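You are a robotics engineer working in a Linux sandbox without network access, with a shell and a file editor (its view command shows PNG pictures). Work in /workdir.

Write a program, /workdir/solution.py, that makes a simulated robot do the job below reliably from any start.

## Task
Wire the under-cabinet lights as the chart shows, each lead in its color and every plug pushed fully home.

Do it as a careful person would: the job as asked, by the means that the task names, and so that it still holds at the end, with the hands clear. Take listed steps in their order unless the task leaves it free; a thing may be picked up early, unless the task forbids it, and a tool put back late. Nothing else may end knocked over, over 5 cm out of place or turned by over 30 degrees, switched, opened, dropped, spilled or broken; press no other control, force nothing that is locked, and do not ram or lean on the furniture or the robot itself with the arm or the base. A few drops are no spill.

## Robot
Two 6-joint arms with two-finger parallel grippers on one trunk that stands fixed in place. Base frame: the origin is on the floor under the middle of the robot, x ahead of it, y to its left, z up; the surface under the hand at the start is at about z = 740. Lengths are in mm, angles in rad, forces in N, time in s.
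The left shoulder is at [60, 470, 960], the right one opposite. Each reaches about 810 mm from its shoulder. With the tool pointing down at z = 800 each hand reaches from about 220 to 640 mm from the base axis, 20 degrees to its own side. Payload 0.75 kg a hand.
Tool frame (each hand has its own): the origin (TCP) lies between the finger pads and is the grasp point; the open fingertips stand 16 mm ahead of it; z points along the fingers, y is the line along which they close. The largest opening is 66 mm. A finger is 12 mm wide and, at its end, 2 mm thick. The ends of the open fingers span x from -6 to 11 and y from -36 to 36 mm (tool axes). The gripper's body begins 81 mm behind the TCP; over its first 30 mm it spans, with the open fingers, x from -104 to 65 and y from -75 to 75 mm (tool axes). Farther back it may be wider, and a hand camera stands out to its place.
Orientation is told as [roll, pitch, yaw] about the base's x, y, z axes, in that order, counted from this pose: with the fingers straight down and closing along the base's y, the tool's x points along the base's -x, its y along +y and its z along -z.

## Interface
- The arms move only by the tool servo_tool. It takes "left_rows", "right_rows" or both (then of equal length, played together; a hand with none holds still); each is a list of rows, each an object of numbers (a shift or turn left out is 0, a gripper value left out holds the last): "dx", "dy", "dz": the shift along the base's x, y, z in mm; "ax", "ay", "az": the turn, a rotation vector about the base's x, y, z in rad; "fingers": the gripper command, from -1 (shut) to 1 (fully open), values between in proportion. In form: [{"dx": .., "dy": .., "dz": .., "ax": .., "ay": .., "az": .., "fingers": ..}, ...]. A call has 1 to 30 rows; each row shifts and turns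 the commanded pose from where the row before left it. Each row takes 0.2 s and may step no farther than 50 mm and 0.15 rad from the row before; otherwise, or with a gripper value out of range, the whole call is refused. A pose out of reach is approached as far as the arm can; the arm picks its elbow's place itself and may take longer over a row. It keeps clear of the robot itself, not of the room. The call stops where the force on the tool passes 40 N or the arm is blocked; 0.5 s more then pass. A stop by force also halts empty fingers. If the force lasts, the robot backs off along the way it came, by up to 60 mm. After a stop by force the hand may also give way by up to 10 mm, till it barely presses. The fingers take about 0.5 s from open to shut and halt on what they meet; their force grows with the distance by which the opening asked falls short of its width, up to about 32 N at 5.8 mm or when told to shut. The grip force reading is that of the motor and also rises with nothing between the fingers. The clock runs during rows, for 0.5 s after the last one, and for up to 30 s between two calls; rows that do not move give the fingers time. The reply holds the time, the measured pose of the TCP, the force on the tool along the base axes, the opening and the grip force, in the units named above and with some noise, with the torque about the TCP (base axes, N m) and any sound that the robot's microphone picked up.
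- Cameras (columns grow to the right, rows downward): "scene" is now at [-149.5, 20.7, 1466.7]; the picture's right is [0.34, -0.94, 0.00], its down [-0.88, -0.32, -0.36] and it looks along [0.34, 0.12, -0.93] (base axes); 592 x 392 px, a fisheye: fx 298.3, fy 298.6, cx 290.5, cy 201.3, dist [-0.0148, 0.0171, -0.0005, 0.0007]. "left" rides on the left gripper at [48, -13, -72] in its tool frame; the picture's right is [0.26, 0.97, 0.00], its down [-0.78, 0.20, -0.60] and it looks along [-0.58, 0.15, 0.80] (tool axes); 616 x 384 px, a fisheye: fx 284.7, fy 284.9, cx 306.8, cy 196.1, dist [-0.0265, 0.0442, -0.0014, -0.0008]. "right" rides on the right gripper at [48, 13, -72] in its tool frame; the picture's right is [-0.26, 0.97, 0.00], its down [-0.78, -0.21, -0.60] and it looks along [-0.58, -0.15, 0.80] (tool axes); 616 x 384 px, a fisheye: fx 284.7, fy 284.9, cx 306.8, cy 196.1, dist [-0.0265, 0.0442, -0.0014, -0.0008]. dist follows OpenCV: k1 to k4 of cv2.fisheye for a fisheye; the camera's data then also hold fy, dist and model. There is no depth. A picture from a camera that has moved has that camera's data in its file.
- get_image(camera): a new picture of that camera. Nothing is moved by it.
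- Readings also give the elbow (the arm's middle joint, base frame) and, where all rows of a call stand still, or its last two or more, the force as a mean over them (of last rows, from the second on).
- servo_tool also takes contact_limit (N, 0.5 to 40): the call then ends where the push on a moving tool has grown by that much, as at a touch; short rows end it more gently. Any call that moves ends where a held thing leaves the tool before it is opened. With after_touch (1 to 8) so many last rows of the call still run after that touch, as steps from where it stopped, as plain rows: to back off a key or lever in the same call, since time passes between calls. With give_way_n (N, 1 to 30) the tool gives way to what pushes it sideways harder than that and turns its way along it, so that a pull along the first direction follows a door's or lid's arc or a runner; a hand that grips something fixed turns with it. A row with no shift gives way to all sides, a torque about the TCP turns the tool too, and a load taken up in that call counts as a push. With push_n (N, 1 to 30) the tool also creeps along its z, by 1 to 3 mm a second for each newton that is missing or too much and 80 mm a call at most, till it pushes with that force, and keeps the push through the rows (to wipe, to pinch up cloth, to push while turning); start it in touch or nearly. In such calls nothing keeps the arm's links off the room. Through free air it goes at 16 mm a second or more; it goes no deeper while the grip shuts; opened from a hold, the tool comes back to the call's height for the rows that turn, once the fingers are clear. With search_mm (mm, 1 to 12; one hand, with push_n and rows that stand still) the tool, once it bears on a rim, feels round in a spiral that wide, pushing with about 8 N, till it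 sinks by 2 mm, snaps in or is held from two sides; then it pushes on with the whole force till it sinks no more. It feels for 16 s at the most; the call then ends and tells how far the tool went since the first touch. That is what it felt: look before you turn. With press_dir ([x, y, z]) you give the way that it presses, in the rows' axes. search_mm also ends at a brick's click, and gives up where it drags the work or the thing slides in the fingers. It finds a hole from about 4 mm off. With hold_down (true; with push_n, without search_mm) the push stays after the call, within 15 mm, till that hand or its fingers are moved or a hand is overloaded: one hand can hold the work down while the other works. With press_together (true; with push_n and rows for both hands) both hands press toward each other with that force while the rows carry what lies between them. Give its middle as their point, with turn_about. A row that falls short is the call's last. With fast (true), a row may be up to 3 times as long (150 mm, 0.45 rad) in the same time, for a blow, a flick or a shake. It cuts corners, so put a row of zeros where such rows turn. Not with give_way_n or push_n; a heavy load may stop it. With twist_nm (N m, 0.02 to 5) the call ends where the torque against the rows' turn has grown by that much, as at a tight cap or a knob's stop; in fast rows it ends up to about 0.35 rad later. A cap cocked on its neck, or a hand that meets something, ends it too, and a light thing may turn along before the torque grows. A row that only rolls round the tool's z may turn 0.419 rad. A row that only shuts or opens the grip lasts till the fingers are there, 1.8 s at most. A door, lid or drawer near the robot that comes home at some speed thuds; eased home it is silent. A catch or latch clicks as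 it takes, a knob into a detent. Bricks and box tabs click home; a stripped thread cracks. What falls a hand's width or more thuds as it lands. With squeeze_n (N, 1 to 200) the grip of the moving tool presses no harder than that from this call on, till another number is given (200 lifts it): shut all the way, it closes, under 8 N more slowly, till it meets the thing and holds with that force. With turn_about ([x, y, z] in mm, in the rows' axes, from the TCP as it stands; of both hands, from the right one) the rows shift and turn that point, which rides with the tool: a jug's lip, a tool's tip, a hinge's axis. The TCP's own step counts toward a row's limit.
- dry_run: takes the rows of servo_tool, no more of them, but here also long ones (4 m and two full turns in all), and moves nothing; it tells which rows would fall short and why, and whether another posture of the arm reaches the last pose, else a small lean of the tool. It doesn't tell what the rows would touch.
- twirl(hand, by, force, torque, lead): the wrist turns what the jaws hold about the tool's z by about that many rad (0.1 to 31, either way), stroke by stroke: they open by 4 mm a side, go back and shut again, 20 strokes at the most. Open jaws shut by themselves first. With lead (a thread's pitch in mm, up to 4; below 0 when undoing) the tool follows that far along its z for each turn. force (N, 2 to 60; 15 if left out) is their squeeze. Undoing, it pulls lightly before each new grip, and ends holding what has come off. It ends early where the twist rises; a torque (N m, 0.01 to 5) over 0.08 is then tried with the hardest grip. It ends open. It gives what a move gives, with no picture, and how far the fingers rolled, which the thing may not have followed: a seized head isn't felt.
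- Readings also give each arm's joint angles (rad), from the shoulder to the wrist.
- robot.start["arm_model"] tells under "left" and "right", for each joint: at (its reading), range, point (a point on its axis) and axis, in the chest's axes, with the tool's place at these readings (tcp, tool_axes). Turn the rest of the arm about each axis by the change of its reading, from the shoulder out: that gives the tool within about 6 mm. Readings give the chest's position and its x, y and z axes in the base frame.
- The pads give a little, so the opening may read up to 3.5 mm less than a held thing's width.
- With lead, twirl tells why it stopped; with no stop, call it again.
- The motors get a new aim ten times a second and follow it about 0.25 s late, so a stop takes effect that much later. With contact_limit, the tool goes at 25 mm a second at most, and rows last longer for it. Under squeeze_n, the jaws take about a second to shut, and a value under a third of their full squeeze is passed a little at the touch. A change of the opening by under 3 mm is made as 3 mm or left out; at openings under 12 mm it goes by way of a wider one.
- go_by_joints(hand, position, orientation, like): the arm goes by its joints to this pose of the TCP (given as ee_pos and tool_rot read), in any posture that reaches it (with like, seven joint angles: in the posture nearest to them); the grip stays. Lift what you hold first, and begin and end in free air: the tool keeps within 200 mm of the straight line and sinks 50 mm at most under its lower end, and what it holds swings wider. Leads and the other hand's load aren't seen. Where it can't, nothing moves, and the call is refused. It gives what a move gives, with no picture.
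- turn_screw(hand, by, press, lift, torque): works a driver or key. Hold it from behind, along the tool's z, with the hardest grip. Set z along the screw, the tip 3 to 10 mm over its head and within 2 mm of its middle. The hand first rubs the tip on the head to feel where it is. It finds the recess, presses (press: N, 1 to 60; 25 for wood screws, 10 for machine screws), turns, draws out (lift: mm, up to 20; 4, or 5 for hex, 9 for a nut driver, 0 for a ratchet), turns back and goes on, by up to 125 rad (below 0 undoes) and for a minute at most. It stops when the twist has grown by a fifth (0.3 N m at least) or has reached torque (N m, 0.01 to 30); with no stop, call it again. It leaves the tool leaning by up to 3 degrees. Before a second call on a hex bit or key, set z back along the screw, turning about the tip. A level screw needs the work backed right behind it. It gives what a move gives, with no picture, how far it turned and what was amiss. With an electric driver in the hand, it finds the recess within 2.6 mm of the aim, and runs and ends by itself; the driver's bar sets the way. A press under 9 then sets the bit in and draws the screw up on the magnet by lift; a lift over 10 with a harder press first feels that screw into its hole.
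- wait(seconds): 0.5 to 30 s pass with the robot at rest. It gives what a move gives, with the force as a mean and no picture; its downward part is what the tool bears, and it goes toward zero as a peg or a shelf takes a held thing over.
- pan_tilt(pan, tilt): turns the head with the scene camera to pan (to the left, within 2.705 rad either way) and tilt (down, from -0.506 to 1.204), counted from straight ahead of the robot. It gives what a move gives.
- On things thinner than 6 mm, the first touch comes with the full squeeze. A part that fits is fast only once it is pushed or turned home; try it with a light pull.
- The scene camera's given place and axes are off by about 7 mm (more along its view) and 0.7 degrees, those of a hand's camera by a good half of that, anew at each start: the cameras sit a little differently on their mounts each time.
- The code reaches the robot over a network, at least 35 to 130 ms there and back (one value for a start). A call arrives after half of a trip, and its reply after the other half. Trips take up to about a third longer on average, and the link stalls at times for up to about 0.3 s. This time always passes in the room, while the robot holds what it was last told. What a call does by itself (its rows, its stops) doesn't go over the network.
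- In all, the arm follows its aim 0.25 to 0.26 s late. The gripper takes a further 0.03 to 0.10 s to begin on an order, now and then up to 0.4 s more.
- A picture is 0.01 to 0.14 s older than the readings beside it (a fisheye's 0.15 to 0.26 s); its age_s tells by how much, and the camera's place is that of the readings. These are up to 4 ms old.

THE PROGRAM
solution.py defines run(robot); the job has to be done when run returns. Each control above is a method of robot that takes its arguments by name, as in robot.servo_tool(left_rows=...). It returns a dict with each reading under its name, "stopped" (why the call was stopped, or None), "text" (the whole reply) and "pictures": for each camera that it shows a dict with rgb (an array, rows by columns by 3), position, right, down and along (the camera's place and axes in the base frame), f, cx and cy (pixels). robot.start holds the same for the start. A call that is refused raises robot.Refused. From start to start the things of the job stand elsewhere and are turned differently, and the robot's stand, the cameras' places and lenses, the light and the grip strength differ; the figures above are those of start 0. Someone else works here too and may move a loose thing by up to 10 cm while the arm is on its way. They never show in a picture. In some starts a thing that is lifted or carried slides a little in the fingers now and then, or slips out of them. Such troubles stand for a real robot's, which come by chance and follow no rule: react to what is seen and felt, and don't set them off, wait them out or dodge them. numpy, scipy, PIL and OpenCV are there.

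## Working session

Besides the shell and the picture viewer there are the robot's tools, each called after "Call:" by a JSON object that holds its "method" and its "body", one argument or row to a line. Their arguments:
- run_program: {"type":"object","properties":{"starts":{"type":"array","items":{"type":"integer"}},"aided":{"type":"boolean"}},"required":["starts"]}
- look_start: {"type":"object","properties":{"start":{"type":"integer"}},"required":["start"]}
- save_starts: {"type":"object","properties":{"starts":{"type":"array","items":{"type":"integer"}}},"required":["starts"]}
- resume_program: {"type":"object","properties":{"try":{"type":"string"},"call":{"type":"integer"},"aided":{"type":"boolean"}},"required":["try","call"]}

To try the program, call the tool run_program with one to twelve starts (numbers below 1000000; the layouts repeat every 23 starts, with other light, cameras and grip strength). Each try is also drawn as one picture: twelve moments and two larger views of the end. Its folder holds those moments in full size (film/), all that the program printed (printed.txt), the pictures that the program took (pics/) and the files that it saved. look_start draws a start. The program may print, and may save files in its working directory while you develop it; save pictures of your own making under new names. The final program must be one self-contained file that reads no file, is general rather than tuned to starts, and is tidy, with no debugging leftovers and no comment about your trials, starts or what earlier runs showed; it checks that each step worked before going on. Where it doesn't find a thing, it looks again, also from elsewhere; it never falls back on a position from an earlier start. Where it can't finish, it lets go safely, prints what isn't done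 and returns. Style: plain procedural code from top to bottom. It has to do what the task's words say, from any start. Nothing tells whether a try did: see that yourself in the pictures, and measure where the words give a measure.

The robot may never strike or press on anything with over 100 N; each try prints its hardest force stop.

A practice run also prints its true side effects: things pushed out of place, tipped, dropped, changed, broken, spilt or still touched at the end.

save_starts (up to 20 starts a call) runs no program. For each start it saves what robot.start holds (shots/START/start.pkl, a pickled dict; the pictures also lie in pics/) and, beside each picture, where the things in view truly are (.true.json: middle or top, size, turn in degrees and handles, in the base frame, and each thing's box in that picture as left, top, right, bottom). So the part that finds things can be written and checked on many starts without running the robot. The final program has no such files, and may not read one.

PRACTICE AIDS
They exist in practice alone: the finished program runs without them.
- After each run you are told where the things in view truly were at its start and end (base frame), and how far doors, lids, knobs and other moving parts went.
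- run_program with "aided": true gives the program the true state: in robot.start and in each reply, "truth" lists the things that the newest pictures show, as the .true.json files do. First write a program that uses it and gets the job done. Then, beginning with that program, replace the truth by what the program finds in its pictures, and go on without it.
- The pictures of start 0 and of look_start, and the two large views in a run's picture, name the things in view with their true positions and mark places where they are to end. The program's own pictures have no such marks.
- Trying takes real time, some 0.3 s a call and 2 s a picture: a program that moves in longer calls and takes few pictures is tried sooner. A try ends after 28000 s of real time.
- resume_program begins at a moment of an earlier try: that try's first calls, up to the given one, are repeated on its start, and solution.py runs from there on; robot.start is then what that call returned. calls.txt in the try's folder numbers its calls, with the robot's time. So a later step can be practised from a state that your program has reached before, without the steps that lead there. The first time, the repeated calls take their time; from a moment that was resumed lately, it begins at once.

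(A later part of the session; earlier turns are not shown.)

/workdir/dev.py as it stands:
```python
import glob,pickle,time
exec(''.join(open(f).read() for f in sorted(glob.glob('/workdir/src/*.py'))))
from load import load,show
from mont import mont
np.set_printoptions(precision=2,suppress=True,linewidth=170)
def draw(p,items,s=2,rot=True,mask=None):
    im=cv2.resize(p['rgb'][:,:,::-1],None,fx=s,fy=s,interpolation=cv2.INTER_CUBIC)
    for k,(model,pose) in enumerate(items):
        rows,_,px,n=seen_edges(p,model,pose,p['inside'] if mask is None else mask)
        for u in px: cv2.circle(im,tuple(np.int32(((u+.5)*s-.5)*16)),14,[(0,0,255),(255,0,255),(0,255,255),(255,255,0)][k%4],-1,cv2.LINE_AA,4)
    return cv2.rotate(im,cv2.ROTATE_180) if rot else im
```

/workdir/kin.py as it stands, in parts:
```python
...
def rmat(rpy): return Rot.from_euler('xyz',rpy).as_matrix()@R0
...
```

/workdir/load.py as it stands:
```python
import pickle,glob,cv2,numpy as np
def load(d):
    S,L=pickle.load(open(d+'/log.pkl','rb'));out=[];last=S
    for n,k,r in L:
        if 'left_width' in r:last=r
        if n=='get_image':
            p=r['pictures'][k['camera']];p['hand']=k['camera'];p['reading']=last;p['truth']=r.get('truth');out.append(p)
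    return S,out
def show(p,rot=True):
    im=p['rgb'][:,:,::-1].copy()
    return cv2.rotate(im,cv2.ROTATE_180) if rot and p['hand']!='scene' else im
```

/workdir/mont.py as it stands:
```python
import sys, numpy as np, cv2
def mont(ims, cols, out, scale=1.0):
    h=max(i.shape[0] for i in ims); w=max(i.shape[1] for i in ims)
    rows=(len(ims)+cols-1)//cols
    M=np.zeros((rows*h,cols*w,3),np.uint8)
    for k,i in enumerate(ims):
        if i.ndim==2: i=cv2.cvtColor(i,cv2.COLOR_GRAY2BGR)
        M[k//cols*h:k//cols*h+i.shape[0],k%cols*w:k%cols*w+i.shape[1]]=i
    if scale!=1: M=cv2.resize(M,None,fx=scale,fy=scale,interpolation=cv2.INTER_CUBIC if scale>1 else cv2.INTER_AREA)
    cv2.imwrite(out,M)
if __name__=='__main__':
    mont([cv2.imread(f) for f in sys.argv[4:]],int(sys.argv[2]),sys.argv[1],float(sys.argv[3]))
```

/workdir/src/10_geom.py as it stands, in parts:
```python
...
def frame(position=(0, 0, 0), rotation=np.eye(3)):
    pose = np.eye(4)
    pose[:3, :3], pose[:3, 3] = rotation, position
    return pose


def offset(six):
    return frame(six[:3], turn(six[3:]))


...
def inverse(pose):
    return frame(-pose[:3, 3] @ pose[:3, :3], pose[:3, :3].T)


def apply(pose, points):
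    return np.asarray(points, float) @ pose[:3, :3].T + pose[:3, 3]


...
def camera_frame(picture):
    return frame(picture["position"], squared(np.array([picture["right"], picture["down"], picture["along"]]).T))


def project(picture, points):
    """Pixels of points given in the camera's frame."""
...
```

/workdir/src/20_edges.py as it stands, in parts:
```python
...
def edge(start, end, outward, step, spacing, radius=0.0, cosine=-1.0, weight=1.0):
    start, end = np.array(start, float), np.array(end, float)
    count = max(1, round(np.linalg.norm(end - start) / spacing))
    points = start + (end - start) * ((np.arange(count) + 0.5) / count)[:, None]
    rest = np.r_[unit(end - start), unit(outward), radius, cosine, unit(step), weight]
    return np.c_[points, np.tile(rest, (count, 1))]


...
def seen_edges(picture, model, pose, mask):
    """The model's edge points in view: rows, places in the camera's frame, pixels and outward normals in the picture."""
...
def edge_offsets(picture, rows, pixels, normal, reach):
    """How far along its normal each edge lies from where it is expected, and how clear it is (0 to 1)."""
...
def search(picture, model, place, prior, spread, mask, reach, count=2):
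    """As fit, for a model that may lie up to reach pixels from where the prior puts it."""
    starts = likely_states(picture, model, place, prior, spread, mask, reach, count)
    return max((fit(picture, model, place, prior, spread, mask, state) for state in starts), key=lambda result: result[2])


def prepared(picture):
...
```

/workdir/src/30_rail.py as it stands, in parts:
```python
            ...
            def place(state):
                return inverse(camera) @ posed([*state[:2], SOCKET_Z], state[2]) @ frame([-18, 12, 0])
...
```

View /workdir/v/a.png

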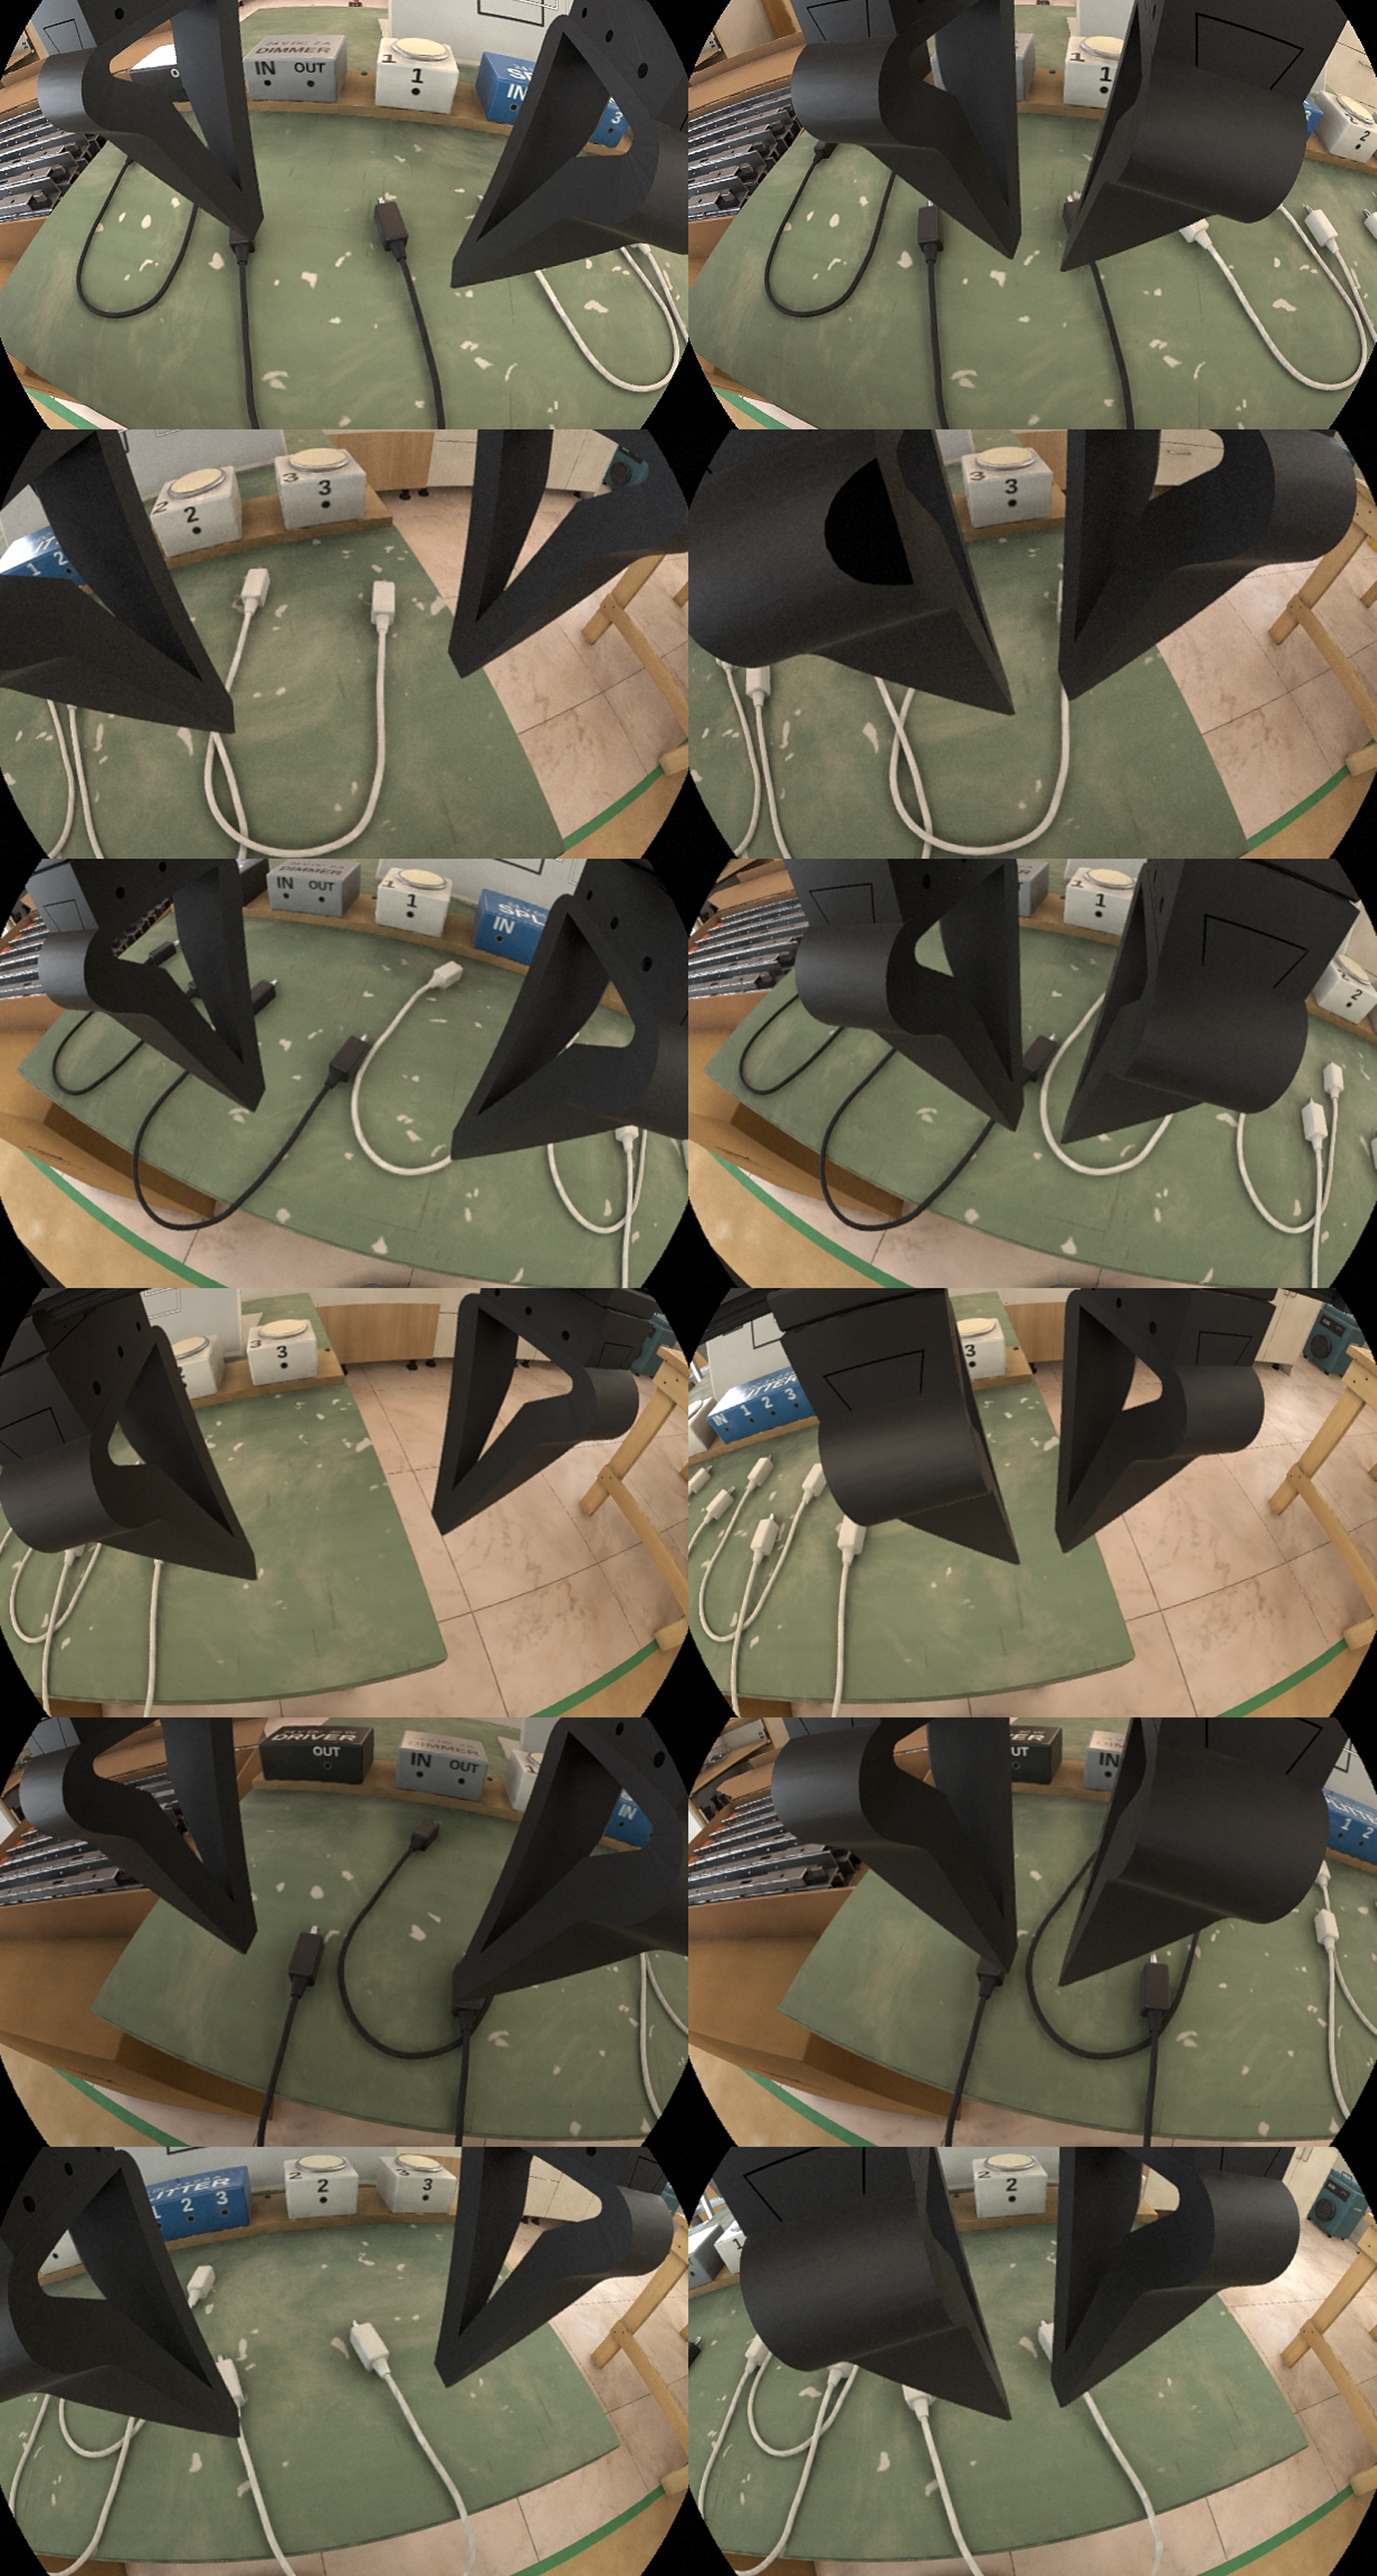

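```bash
cd /workdir; cat > t2.py <<'E'
from dev import *
def grid(p,s=3,g=.6):
    im=(255*(show(p)/255.)**g).astype(np.uint8);im=cv2.resize(im,None,fx=s,fy=s,interpolation=cv2.INTER_CUBIC)
    for x in range(0,616,20):
        for y in range(0,384,20): cv2.circle(im,(x*s+s//2,y*s+s//2),2 if (x%100 or y%100) else 4,(0,0,255),-1)
    return im
S,P=load(f'runs/008_start11')
print(P[10]['reading']['right_width'],P[11]['reading']['right_width'])
mont([grid(P[10])[:820],grid(P[11])[:820]],1,'v/a.png',1)
E
python3 t2.py
```

```text
66.0 14.8
```

View /workdir/v/a.png

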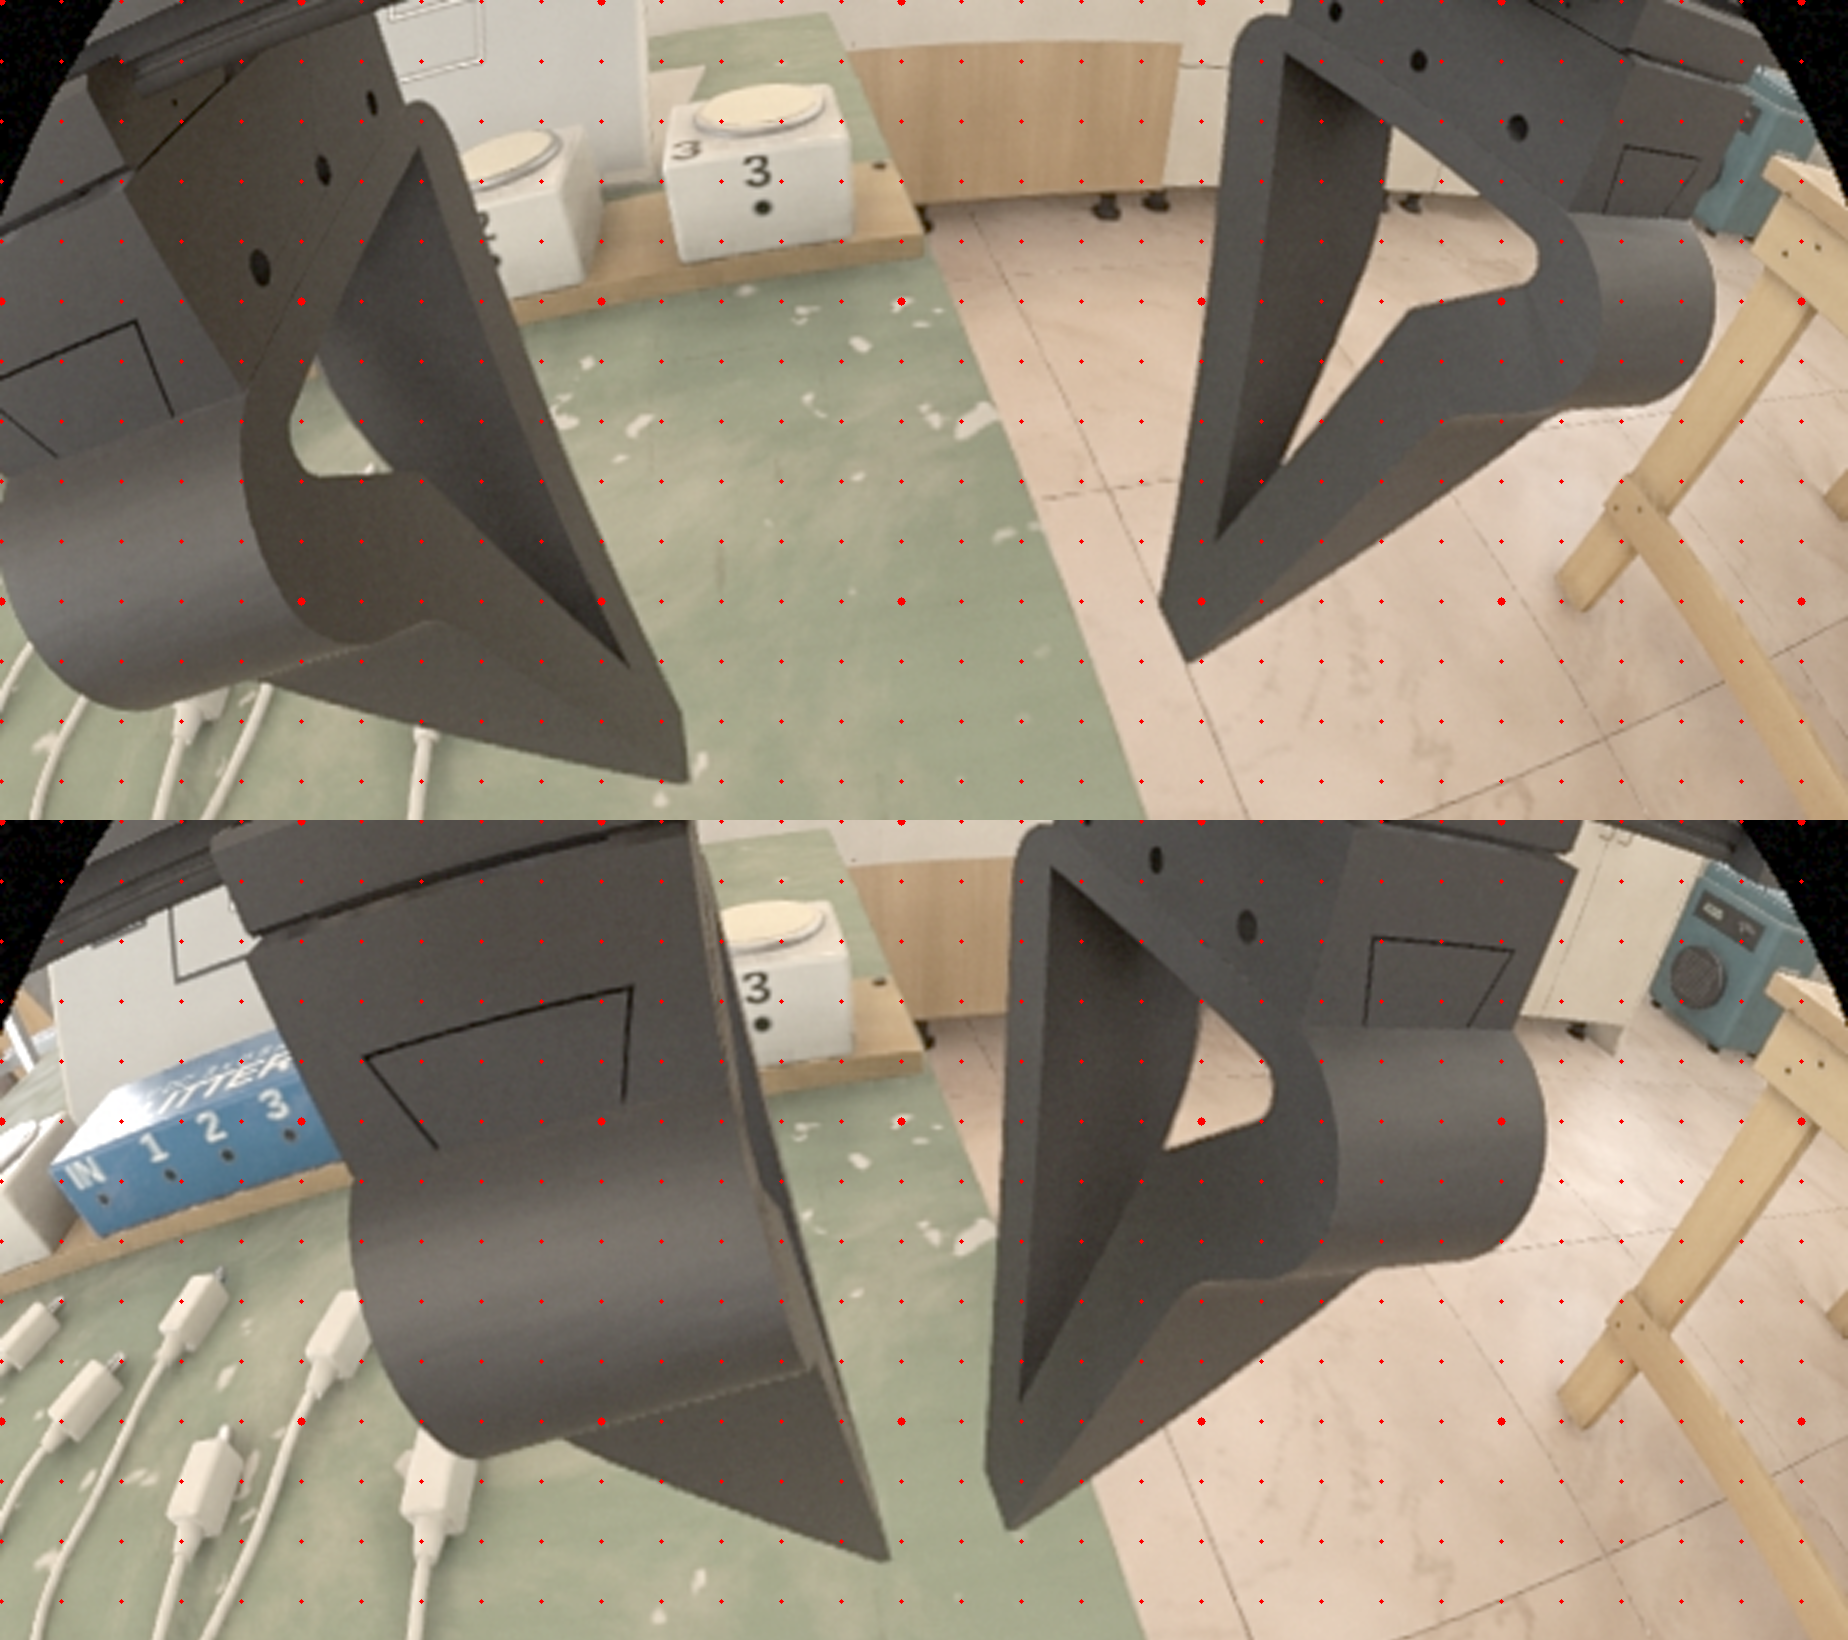

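```bash
cd /workdir; cat > t2.py <<'E'
from dev import *
from kin import rmat
from scipy.optimize import least_squares
S,P=load(f'runs/008_start11')
p=P[10];r=p['reading'];T=frame(r['right_ee_pos'],rmat(r['right_tool_rot']));M=inverse(T)@camera_frame(p);print(M)
pl=P[4];r=pl['reading'];T=frame(r['left_ee_pos'],rmat(r['left_tool_rot']));print(inverse(T)@camera_frame(pl))
obs={ # Lopen, Lclosed, Ropen, Rclosed
'A':[(688,783),(890,1560),(1190,662),(1008,1530)],
'B':[(682,712),None,(1160,603),(986,1468)],
'wt':[(420,148),None,(1285,53),(1052,867)],
'wb':[(630,668),None,(1216,542),(1021,1400)],
'notch':[(432,622),(815,1365),(1452,420),(1200,1288)],
'h3':[(260,268),None,(1518,127),(1247,927)],
'sq1':[(135,322),(632,988),(1625,146),(1373,938)],
'sq2':[None,(365,1058),(1700,158),(1514,950)],
'top':[(425,103),None,(1250,22),(1030,832)],
'bulge_top_in':[(245,392),None,(1570,213),(1308,1026)],
'bulge_top_out':[None,(354,1183),(1690,220),(1514,1030)],
'base_out':[None,(258,940),(1753,88),(1577,872)],
'base_in':[(128,175),None,(1630,58),(1350,832)],
'bulge_far_out':[(0,570),(362,1300),(1716,300),(1547,1140)],
'bulge_low_out':[(130,710),(470,1458),(1640,403),(1460,1258)],
'bulge_low_in':[(350,643),(800,1370),(1530,413),(1260,1281)],
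}
names=list(obs);cfg=[(1,66),(1,14.8),(-1,66),(-1,14.8)]
def px(o,j): return np.array([615-(o[0]-1)/3,383-(o[1]-(820 if j%2 else 0)-1)/3])
def res(x):
    C=M@offset(x[:6]);V=x[6:].reshape(-1,3);out=[x[3:6]/.007,[(V[0,2]+V[1,2])/2-16,(V[0,0]+V[1,0])/2]]
    for n,v in zip(names,V):
        if n in('A','B','wt','wb','notch','top'): out.append([v[1]*3])
        for j,o in enumerate(obs[n]):
            if o: s,w=cfg[j];out.append((project(p,apply(inverse(C),[v[0],s*(w/2+v[1]),v[2]]))-px(o,j))*(.2 if 'bulge' in n or n=='top' else 1))
    return np.concatenate(out)
s=least_squares(res,np.r_[np.zeros(6),np.tile([0,0,-10.],len(names))]);print(s.x[:6],(M@offset(s.x[:6]))[:3,3],np.abs(s.fun).max())
for n,v in zip(names,s.x[6:].reshape(-1,3)):print(n,v)
E
python3 t2.py
```

```text
[[ -0.26  -0.78  -0.58  48.17]
 [  0.97  -0.21  -0.16  12.77]
 [  0.    -0.6    0.8  -72.25]
 [  0.     0.     0.     1.  ]]
[[  0.26  -0.78  -0.58  48.66]
 [  0.97   0.21   0.15 -13.05]
 [  0.    -0.6    0.8  -72.5 ]
 [  0.     0.     0.     1.  ]]
[ 2.56  3.18 -4.59 -0.   -0.01 -0.  ] [ 47.7   15.3  -77.83] 14.228645470832046
A [ 4.88 -0.1  15.87]
B [-4.88 -0.21 16.13]
wt [-13.     2.48 -56.19]
wb [-0.04  0.43 -4.1 ]
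notch [ 16.05   4.74 -38.05]
h3 [  7.63   7.41 -59.99]
sq1 [ 14.07  11.23 -62.56]
sq2 [ 14.19  23.41 -62.67]
top [-14.15   0.2  -58.82]
bulge_top_in [ 14.96   7.28 -57.34]
bulge_top_out [ 14.72  26.41 -57.  ]
base_out [ 14.59  25.59 -69.21]
base_in [ 14.17   7.19 -68.9 ]
bulge_far_out [ 19.86  26.23 -53.84]
bulge_low_out [ 20.03  26.33 -41.11]
bulge_low_in [ 20.04   6.98 -42.72]
```

```bash
cd /workdir; cat > t3.py <<'E'
from dev import *
from kin import rmat
from scipy.optimize import least_squares
def fmodel(v,w):
    E=[]
    for s in(1,-1):
        f=lambda x,u,z:np.array([x,s*(w/2+u),z])
        A,B,A2,F,O=f(v[0],0,16),f(v[1],0,16),f(v[0],v[2],16),f(v[3],v[4],-45),f(v[5],v[6],-30)
        E+=[edge(A,B,[0,-s,1],[1,1,1],1.,weight=1.5),edge(B,F,[-1,-s,0],[1,1,1],3.),edge(A2,O,[1,s,0],[1,1,1],3.)]
    return np.vstack(E)
v=np.array([4.9,-4.9,1,-13,0,14,20.])
D=[]
for k in (0,1,2,3,4,5,7,8,11,15,19,22):
    S,P=load(f'runs/008_start{k}')
    for i in(4,10):
        p=prepared(P[i]);h=p['hand'];r=p['reading'];M=inverse(frame(r[h+'_ee_pos'],rmat(r[h+'_tool_rot'])))@camera_frame(p)
        D.append([p,M,np.zeros(6),prepared(P[i-2])])
sp=np.array([4,4,7,.007,.007,.007])
for it in range(3):
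    m=fmodel(v,66);obs=[]
    for d in D:
        p,M,_,_=d;place=lambda x:inverse(M@offset(x))
        d[2],c,f,s=search(p,m,place,np.zeros(6),np.diag(sp**2),p['inside'],40,3)
        if it==2:
            x2,_,f2,_=search(d[3],m,place,np.zeros(6),np.diag(sp**2),p['inside'],40,3)
            print(p['hand'],d[2][:3],np.degrees(d[2][3:]),round(f),round(s,2),round(f2),(inverse(M@offset(x2))@M@offset(d[2])@inverse(M@offset(d[2])))[:3,3]-inverse(M@offset(d[2]))[:3,3])
        m2=np.c_[m,np.arange(len(m))]
        rows,_,px,n=seen_edges(p,m2,place(d[2]),p['inside']);miss,clear=edge_offsets(p,rows,px,n,4)
        ok=clear>.8;obs.append((rows[ok,15].astype(int),(px+n*miss[:,None])[ok],n[ok]))
    cnt=len(m);t=[]
    def pts(v):
        out=[]
        for s in(1,-1):
            f=lambda x,u,z:np.array([x,s*(33+u),z])
            A,B,A2,F,O=f(v[0],0,16),f(v[1],0,16),f(v[0],v[2],16),f(v[3],v[4],-45),f(v[5],v[6],-30)
            for (a,b),c in zip([(A,B),(B,F),(A2,O)],ns): out.append(a+(b-a)*((np.arange(c)+.5)/c)[:,None])
        return np.vstack(out)
    ns=[round(np.linalg.norm(a)/s) for a,s in(([v[0]-v[1]],1),([v[3]-v[1],v[4],61],3),([v[5]-v[0],v[6]-v[2],46],3))]
    def res(x):
        Q=pts(x[:7]);out=[]
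        for d,o,c in zip(D,obs,x[7:].reshape(-1,6)):
            out+=[((project(d[0],apply(inverse(d[1]@offset(c)),Q[o[0]]))-o[1])*o[2]).sum(1),c/sp*.5]
        return np.concatenate(out)
    s=least_squares(res,np.r_[v,np.concatenate([d[2] for d in D])],loss='soft_l1',f_scale=.5,x_scale='jac',max_nfev=15);v=s.x[:7];print(v,np.median(np.abs(s.fun)))
print(s.x[7:].reshape(-1,6).mean(0),s.x[7:].reshape(-1,6).std(0))
mont([draw(d[0],[(m,inverse(d[1]@offset(d[2])))],1.5) for d in D[:4]],2,'v/a.png')
E
python3 t3.py
```

```text
[  7.96  -1.56   3.21 -20.25   4.8   17.42  22.27] 0.08961410519999213
[  8.15  -1.52   2.67 -22.75   5.66  17.8   21.07] 0.07810446448909293
left [ 1.35 -0.45  6.88] [0.   0.13 0.19] 103 0.96 102 [-0.   -0.01  0.03]
right [-2.67 -1.42  6.46] [-0.11  0.17 -0.16] 106 0.98 103 [ 0.02 -0.    0.02]
left [ 1.89 -1.64 -1.79] [0.18 0.27 0.12] 107 0.99 99 [ 0.02  0.03 -0.06]
right [ 0.78 -0.73 11.29] [-0.19  0.24  0.05] 107 1.0 105 [ 0.01 -0.01  0.03]
left [-1.5   3.41  1.86] [-0.21 -0.25 -0.31] 100 0.93 99 [ 0.    0.01 -0.02]
right [-3.7  -0.37  5.34] [ 0.07  0.08 -0.02] 107 0.99 102 [ 0.02  0.04 -0.1 ]
left [ 7.32  0.15 -3.52] [-0.07 -0.14 -0.09] 101 0.94 98 [ 0. -0.  0.]
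right [-0.33  1.76 -2.01] [-0.09 -0.06 -0.04] 108 1.0 108 [-0.   -0.02  0.04]
left [-3.93  0.22  7.57] [-0.17 -0.16  0.29] 105 0.97 104 [-0.   -0.   -0.01]
right [ 0.81  3.37 -0.56] [-0.07  0.03 -0.16] 107 0.99 108 [ 0.   -0.01  0.01]
left [ 1.41  1.59 -2.61] [-0.1   0.38  0.12] 107 0.99 100 [-0.   -0.01 -0.01]
right [-0.06  0.02 -2.96] [0.11 0.02 0.55] 107 0.99 107 [ 0.03 -0.01  0.  ]
left [ 3.25 -1.02 -5.37] [-0.16 -0.07  0.23] 104 0.96 104 [-0.  0.  0.]
right [-2.13  3.15  3.54] [ 0.01 -0.13  0.  ] 106 0.98 106 [ 0.01 -0.02  0.04]
left [ 1.79  3.06 -2.16] [-0.36 -0.    0.26] 98 0.91 103 [ 0.    0.02 -0.05]
right [-1.18  3.43 -3.6 ] [-0.13 -0.09 -0.5 ] 107 0.99 103 [ 0.01 -0.02  0.05]
left [ 3.36  2.83 -2.63] [-0.08  0.2  -0.12] 104 0.96 103 [-0.    0.01 -0.  ]
right [ 1.01  0.84 -9.55] [-0.14  0.02 -0.26] 106 0.98 108 [ 0.02 -0.01  0.03]
left [2.58 1.2  0.26] [ 0.19 -0.33  0.16] 103 0.95 102 [ 0.    0.   -0.01]
right [-3.27 -0.45 -2.93] [ 0.2  -0.11  0.02] 107 0.99 108 [ 0.01 -0.03  0.07]
left [ 2.45 -3.88  2.19] [0.05 0.02 0.14] 96 0.89 99 [-0.07  0.07 -0.35]
right [-0.87 -1.75  1.72] [ 0.37 -0.18 -0.01] 108 1.0 107 [-0.01 -0.03  0.1 ]
left [ 1.84 -3.92  2.  ] [ 0.09 -0.05  0.  ] 100 0.93 102 [-0.03  0.01 -0.02]
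right [ 2.31  0.09 -3.69] [ 0.14  0.15 -0.1 ] 108 1.0 105 [-0.    0.   -0.03]
[  8.14  -1.53   2.71 -22.76   5.66  17.82  21.  ] 0.07378440034465067
[ 0.53  0.4   0.24 -0.    0.    0.  ] [2.6  2.08 4.7  0.   0.   0.  ]
```

View /workdir/v/a.png

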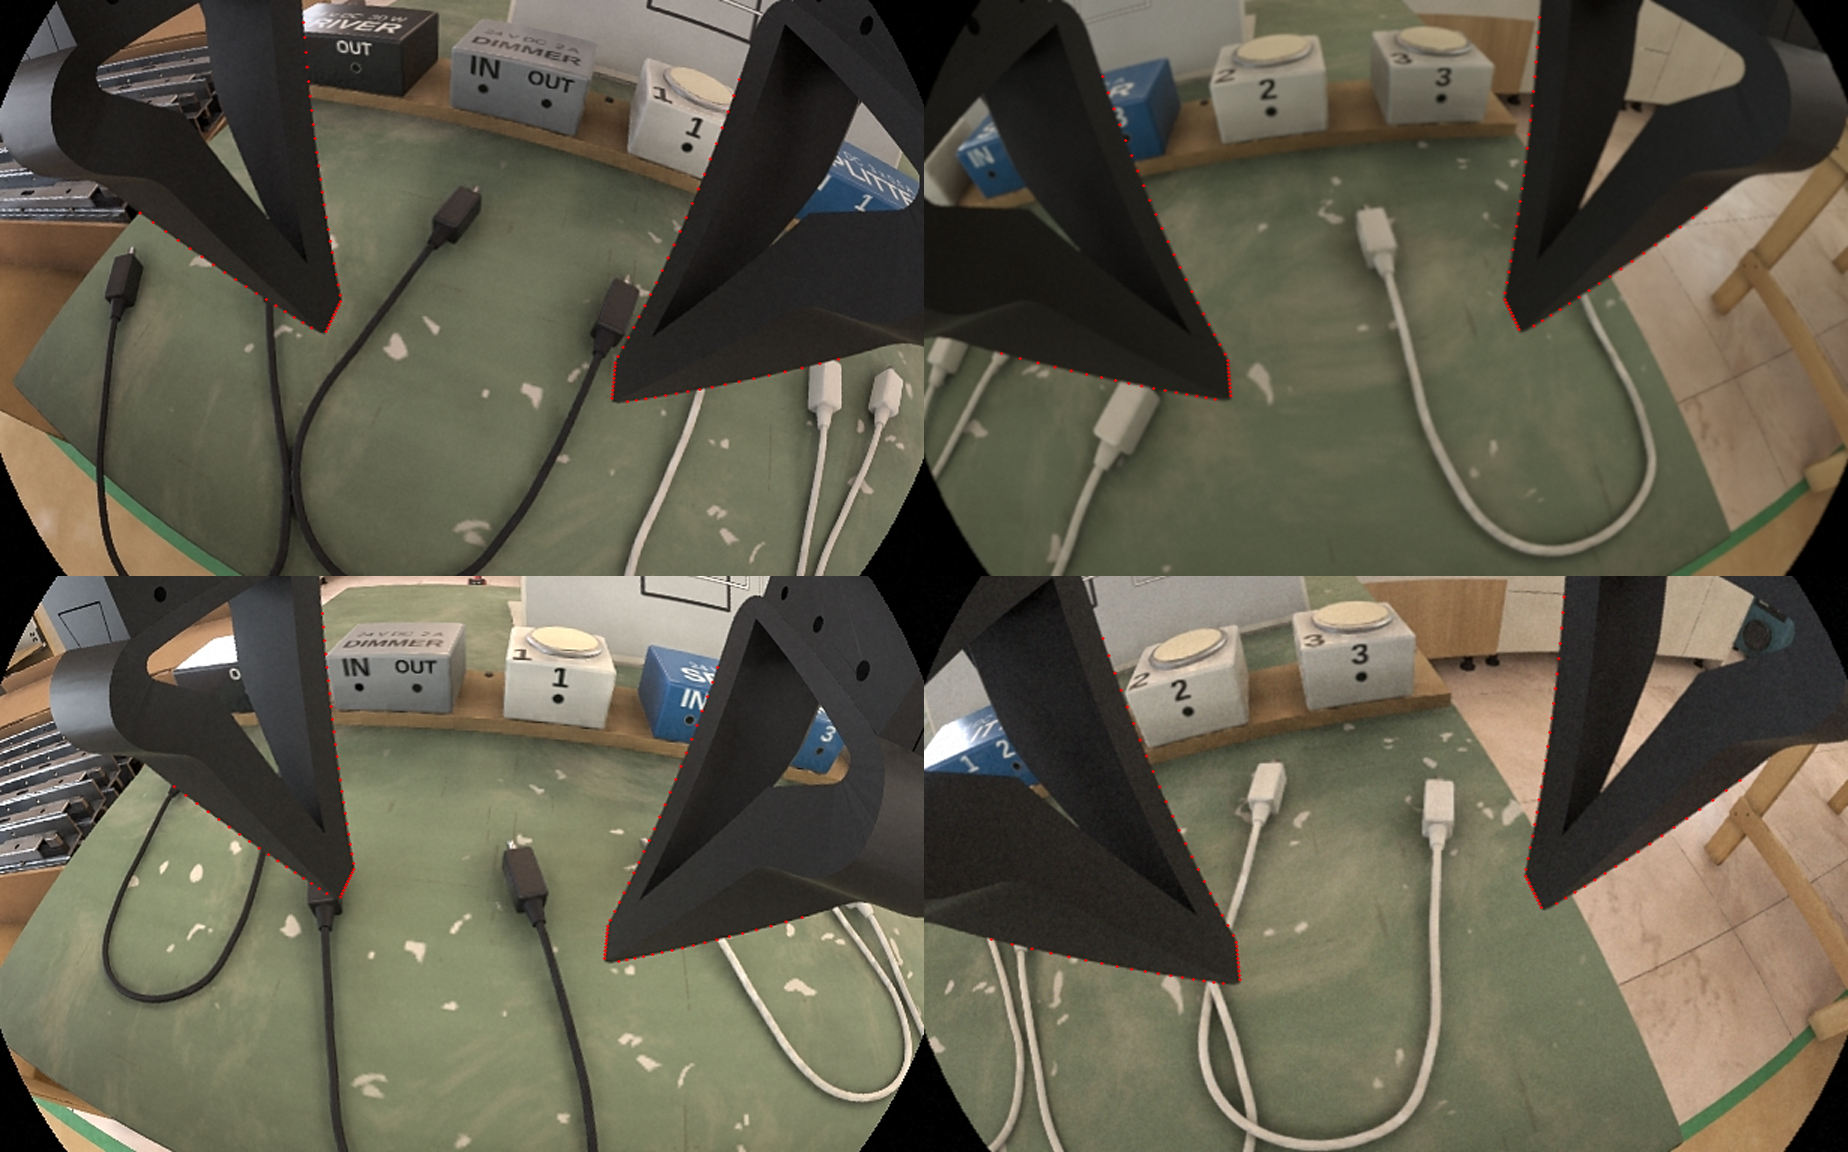

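```bash
cd /workdir; cat > src/25_fingers.py <<'E'


# ---------------------------------------------------------------- the fingers in the hand's camera
# Points of a finger are given as x, distance outward from its pad, and z, in the tool's frame.

FINGER_EDGES = [((8.14, 0, 16), (-1.53, 0, 16), (0, -1, 1), 1.0),
                ((-1.53, 0, 16), (-22.76, 5.66, -45), (-1, -1, 0), 3.0),
                ((8.14, 2.71, 16), (17.82, 21, -30), (1, 1, 0), 3.0)]
FINGER_PARTS = [
    [(8.14, 0, 16), (-1.53, 0, 16), (8.14, 2.71, 16), (-26, 6.5, -55), (-16, 0, -60), (19.5, 24, -38), (19, 4, -38)],
    [(14 + 10 * np.cos(a), u, -48.5 + 10.5 * np.sin(a)) for a in np.arange(10) * np.pi / 5 for u in (6, 27)],
    [(x, u, z) for x in (-16, 15) for u in (5, 27) for z in (-55, -82)],
]


def on_finger(point, side, width):
    return np.array([point[0], side * (width / 2 + point[1]), point[2]])


def finger_model(width):
    return np.vstack([edge(on_finger(start, side, width), on_finger(end, side, width), on_finger(outward, side, 0), np.ones(3), spacing)
                      for side in (1, -1) for start, end, outward, spacing in FINGER_EDGES])


def free_of_fingers(picture, mount, width, margin=3):
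    """1 where the picture shows the room, 0 where it shows the gripper."""
    hidden = np.zeros(picture["inside"].shape, np.uint8)
    parts = [[on_finger(point, side, width) for point in part] for part in FINGER_PARTS for side in (1, -1)]
    for part in parts + [list(itertools.product((-60, 12), (-75, 75), (-77, -90)))]:
        points = apply(inverse(mount), part)
        points = points[points[:, 2] > 0.5]
        outline = points[cv2.convexHull((points[:, :2] / points[:, 2:]).astype(np.float32), returnPoints=False)[:, 0]]
        outline = np.linspace(outline, np.roll(outline, -1, 0), 16, axis=1).reshape(-1, 3)
        cv2.fillPoly(hidden, [np.round(project(picture, outline)).astype(np.int32)], 1)
    hidden = cv2.dilate(hidden, cv2.getStructuringElement(cv2.MORPH_ELLIPSE, (2 * margin + 1,) * 2))
    return picture["inside"] * (1 - hidden)


def mount_from_fingers(picture, given, width):
    """The camera's frame in the tool's, from where the open fingers show; None if they are not made out."""
    spread = np.diag([4, 4, 7, 0.007, 0.007, 0.007]) ** 2
    state, _, _, share = search(picture, finger_model(width), lambda state: inverse(given @ offset(state)), np.zeros(6), spread,
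                                picture["inside"], 45, 4)
    return given @ offset(state) if share > 0.7 else None
E
cat >> dev.py <<'E'
from kin import rmat
def given(p):
    h=p['hand'];r=p['reading'];return inverse(frame(r[h+'_ee_pos'],rmat(r[h+'_tool_rot'])))@camera_frame(p)
def tint(p,mask,s=1):
    im=(255*(p['rgb'][:,:,::-1]/255.)**.7).astype(np.uint8);im[...,2]=np.where(mask>0,im[...,2],np.minimum(255,im[...,2].astype(int)+90))
    return cv2.resize(cv2.rotate(im,cv2.ROTATE_180),None,fx=s,fy=s)
E
cat > t3.py <<'E'
from dev import *
ims=[]
for k in (0,1,11):
    S,P=load(f'runs/008_start{k}')
    for i in(4,10):
        p=prepared(P[i]);M=mount_from_fingers(p,given(p),66)
        for q in (p,prepared(P[i+1])): ims.append(tint(q,free_of_fingers(q,M,q['reading'][q['hand']+'_width'],0)))
mont(ims,3,'v/a.png')
E
python3 t3.py
```

```text
(no output)
```

View /workdir/v/a.png

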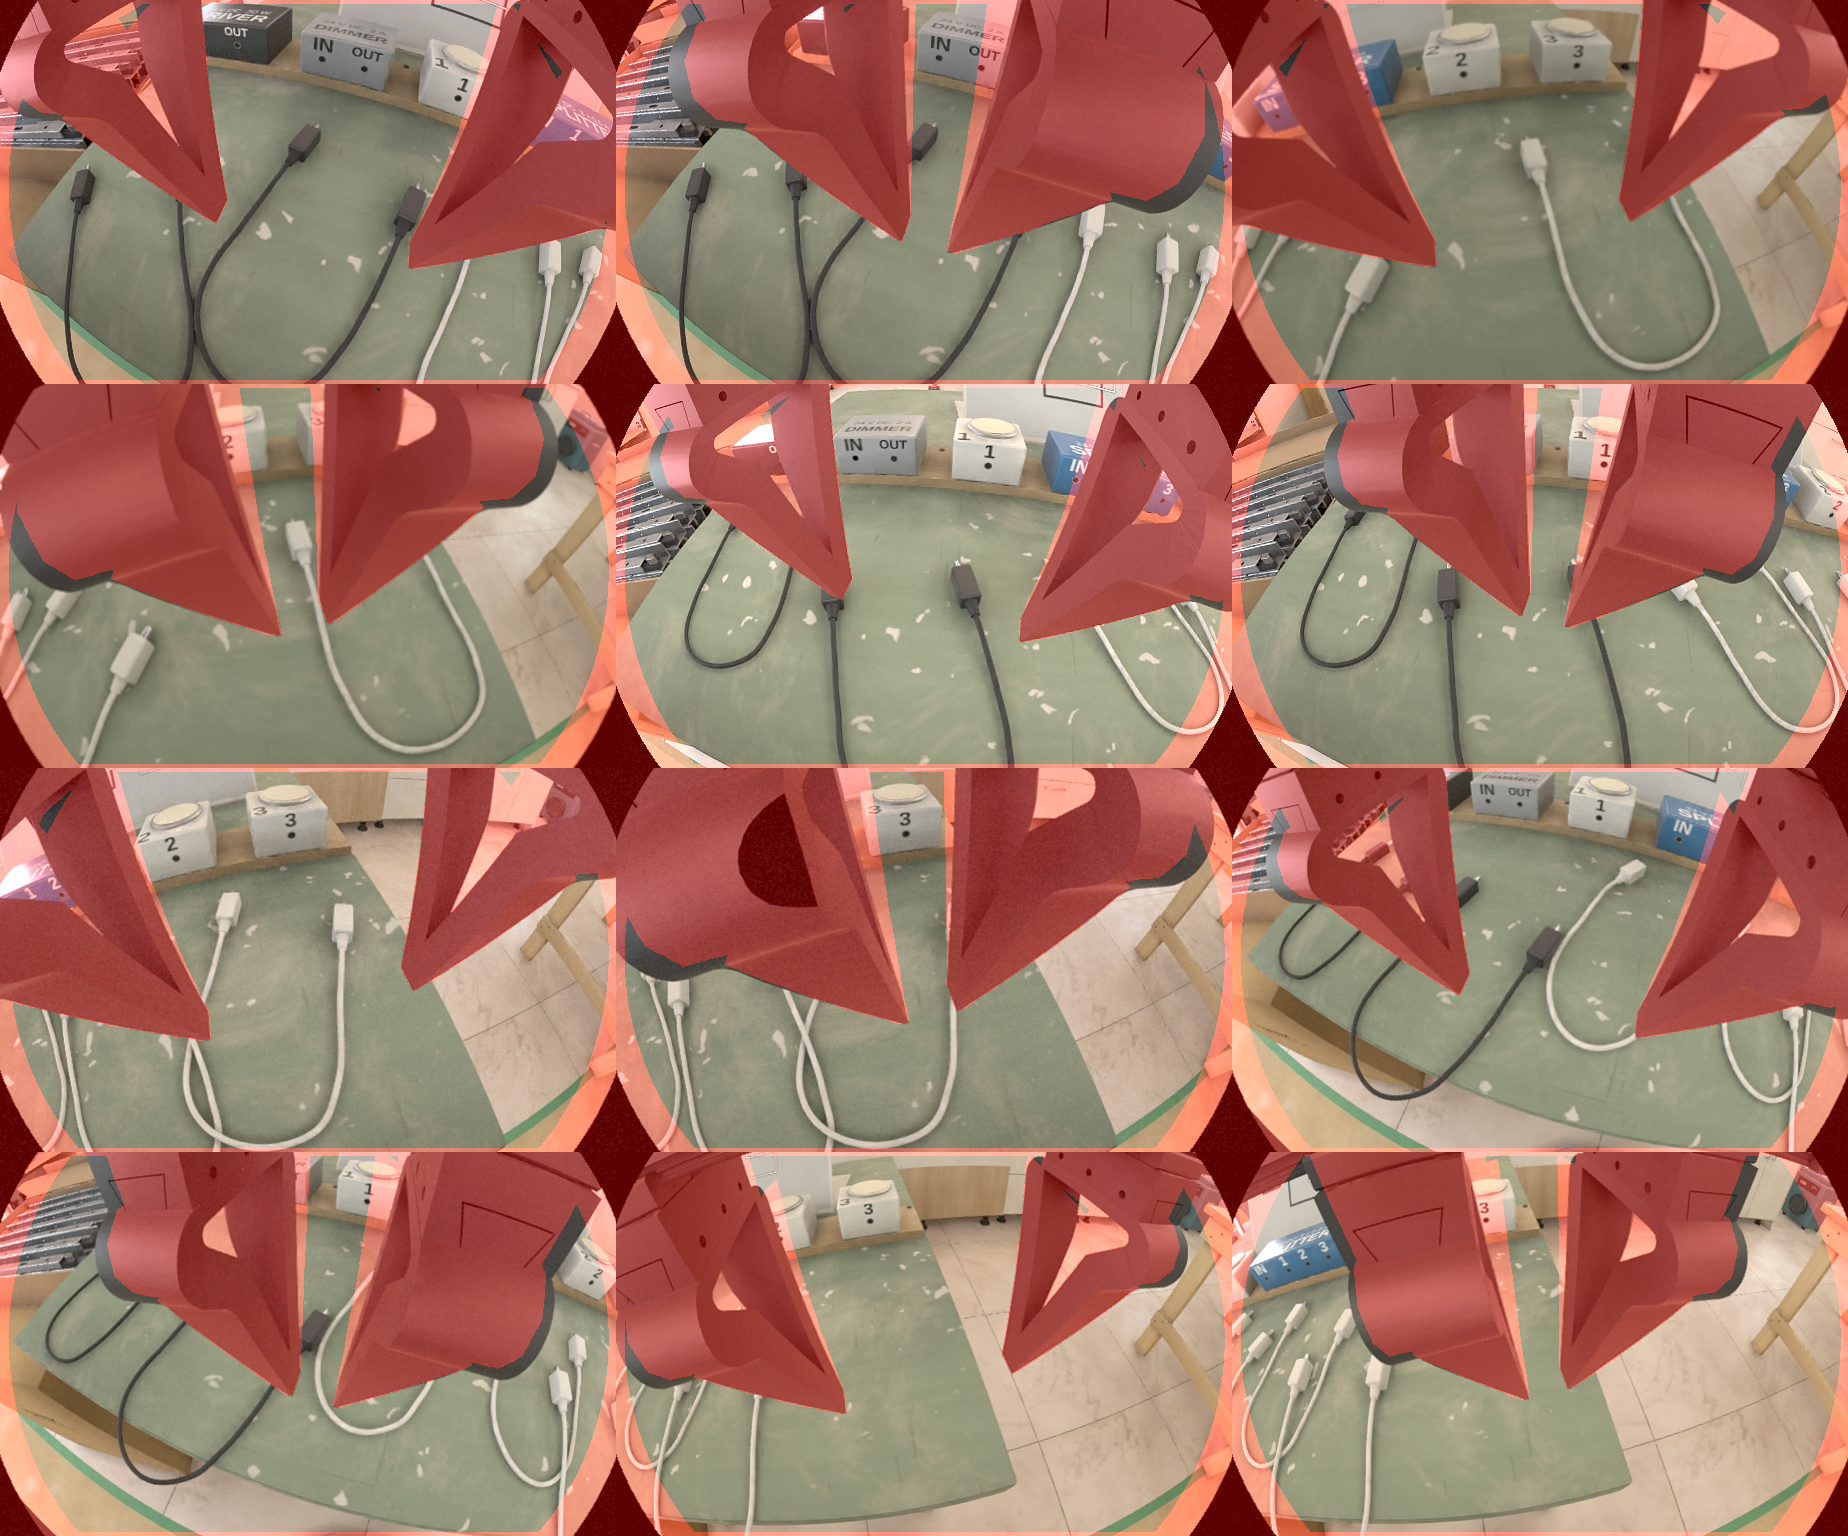

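```bash
cd /workdir; python3 - <<'E'
s=open('t2.py').read()
s=s.replace("names=list(obs)","M=mount_from_fingers(prepared(p),M,66);names=list(obs)").replace("out=[x[3:6]/.007,[(V[0,2]+V[1,2])/2-16,(V[0,0]+V[1,0])/2]]","out=[x[:6]*1e4]").replace("if n in('A','B','wt','wb','notch','top'): out.append([v[1]*3])","")
open('t2.py','w').write(s)
E
python3 t2.py | tail -17
```

```text
[ 0. -0. -0. -0. -0. -0.] [ 52.76  15.06 -80.4 ] 3.6130287568927315
A [ 8.88  0.25 15.15]
B [-0.66 -0.16 14.65]
wt [-16.84   7.09 -55.67]
wb [ 2.09  2.06 -2.44]
notch [ 19.78   5.97 -39.08]
h3 [ 11.84   7.99 -62.22]
sq1 [ 18.92  11.31 -65.08]
sq2 [ 18.71  23.71 -65.01]
top [-25.47   8.25 -56.48]
bulge_top_in [ 19.2    7.96 -59.44]
bulge_top_out [ 19.12  26.87 -59.19]
base_out [ 19.17  25.87 -71.65]
base_in [ 18.59   7.7  -71.32]
bulge_far_out [ 24.57  26.6  -56.19]
bulge_low_out [ 24.66  26.82 -43.22]
bulge_low_in [ 24.81   7.12 -45.04]
```

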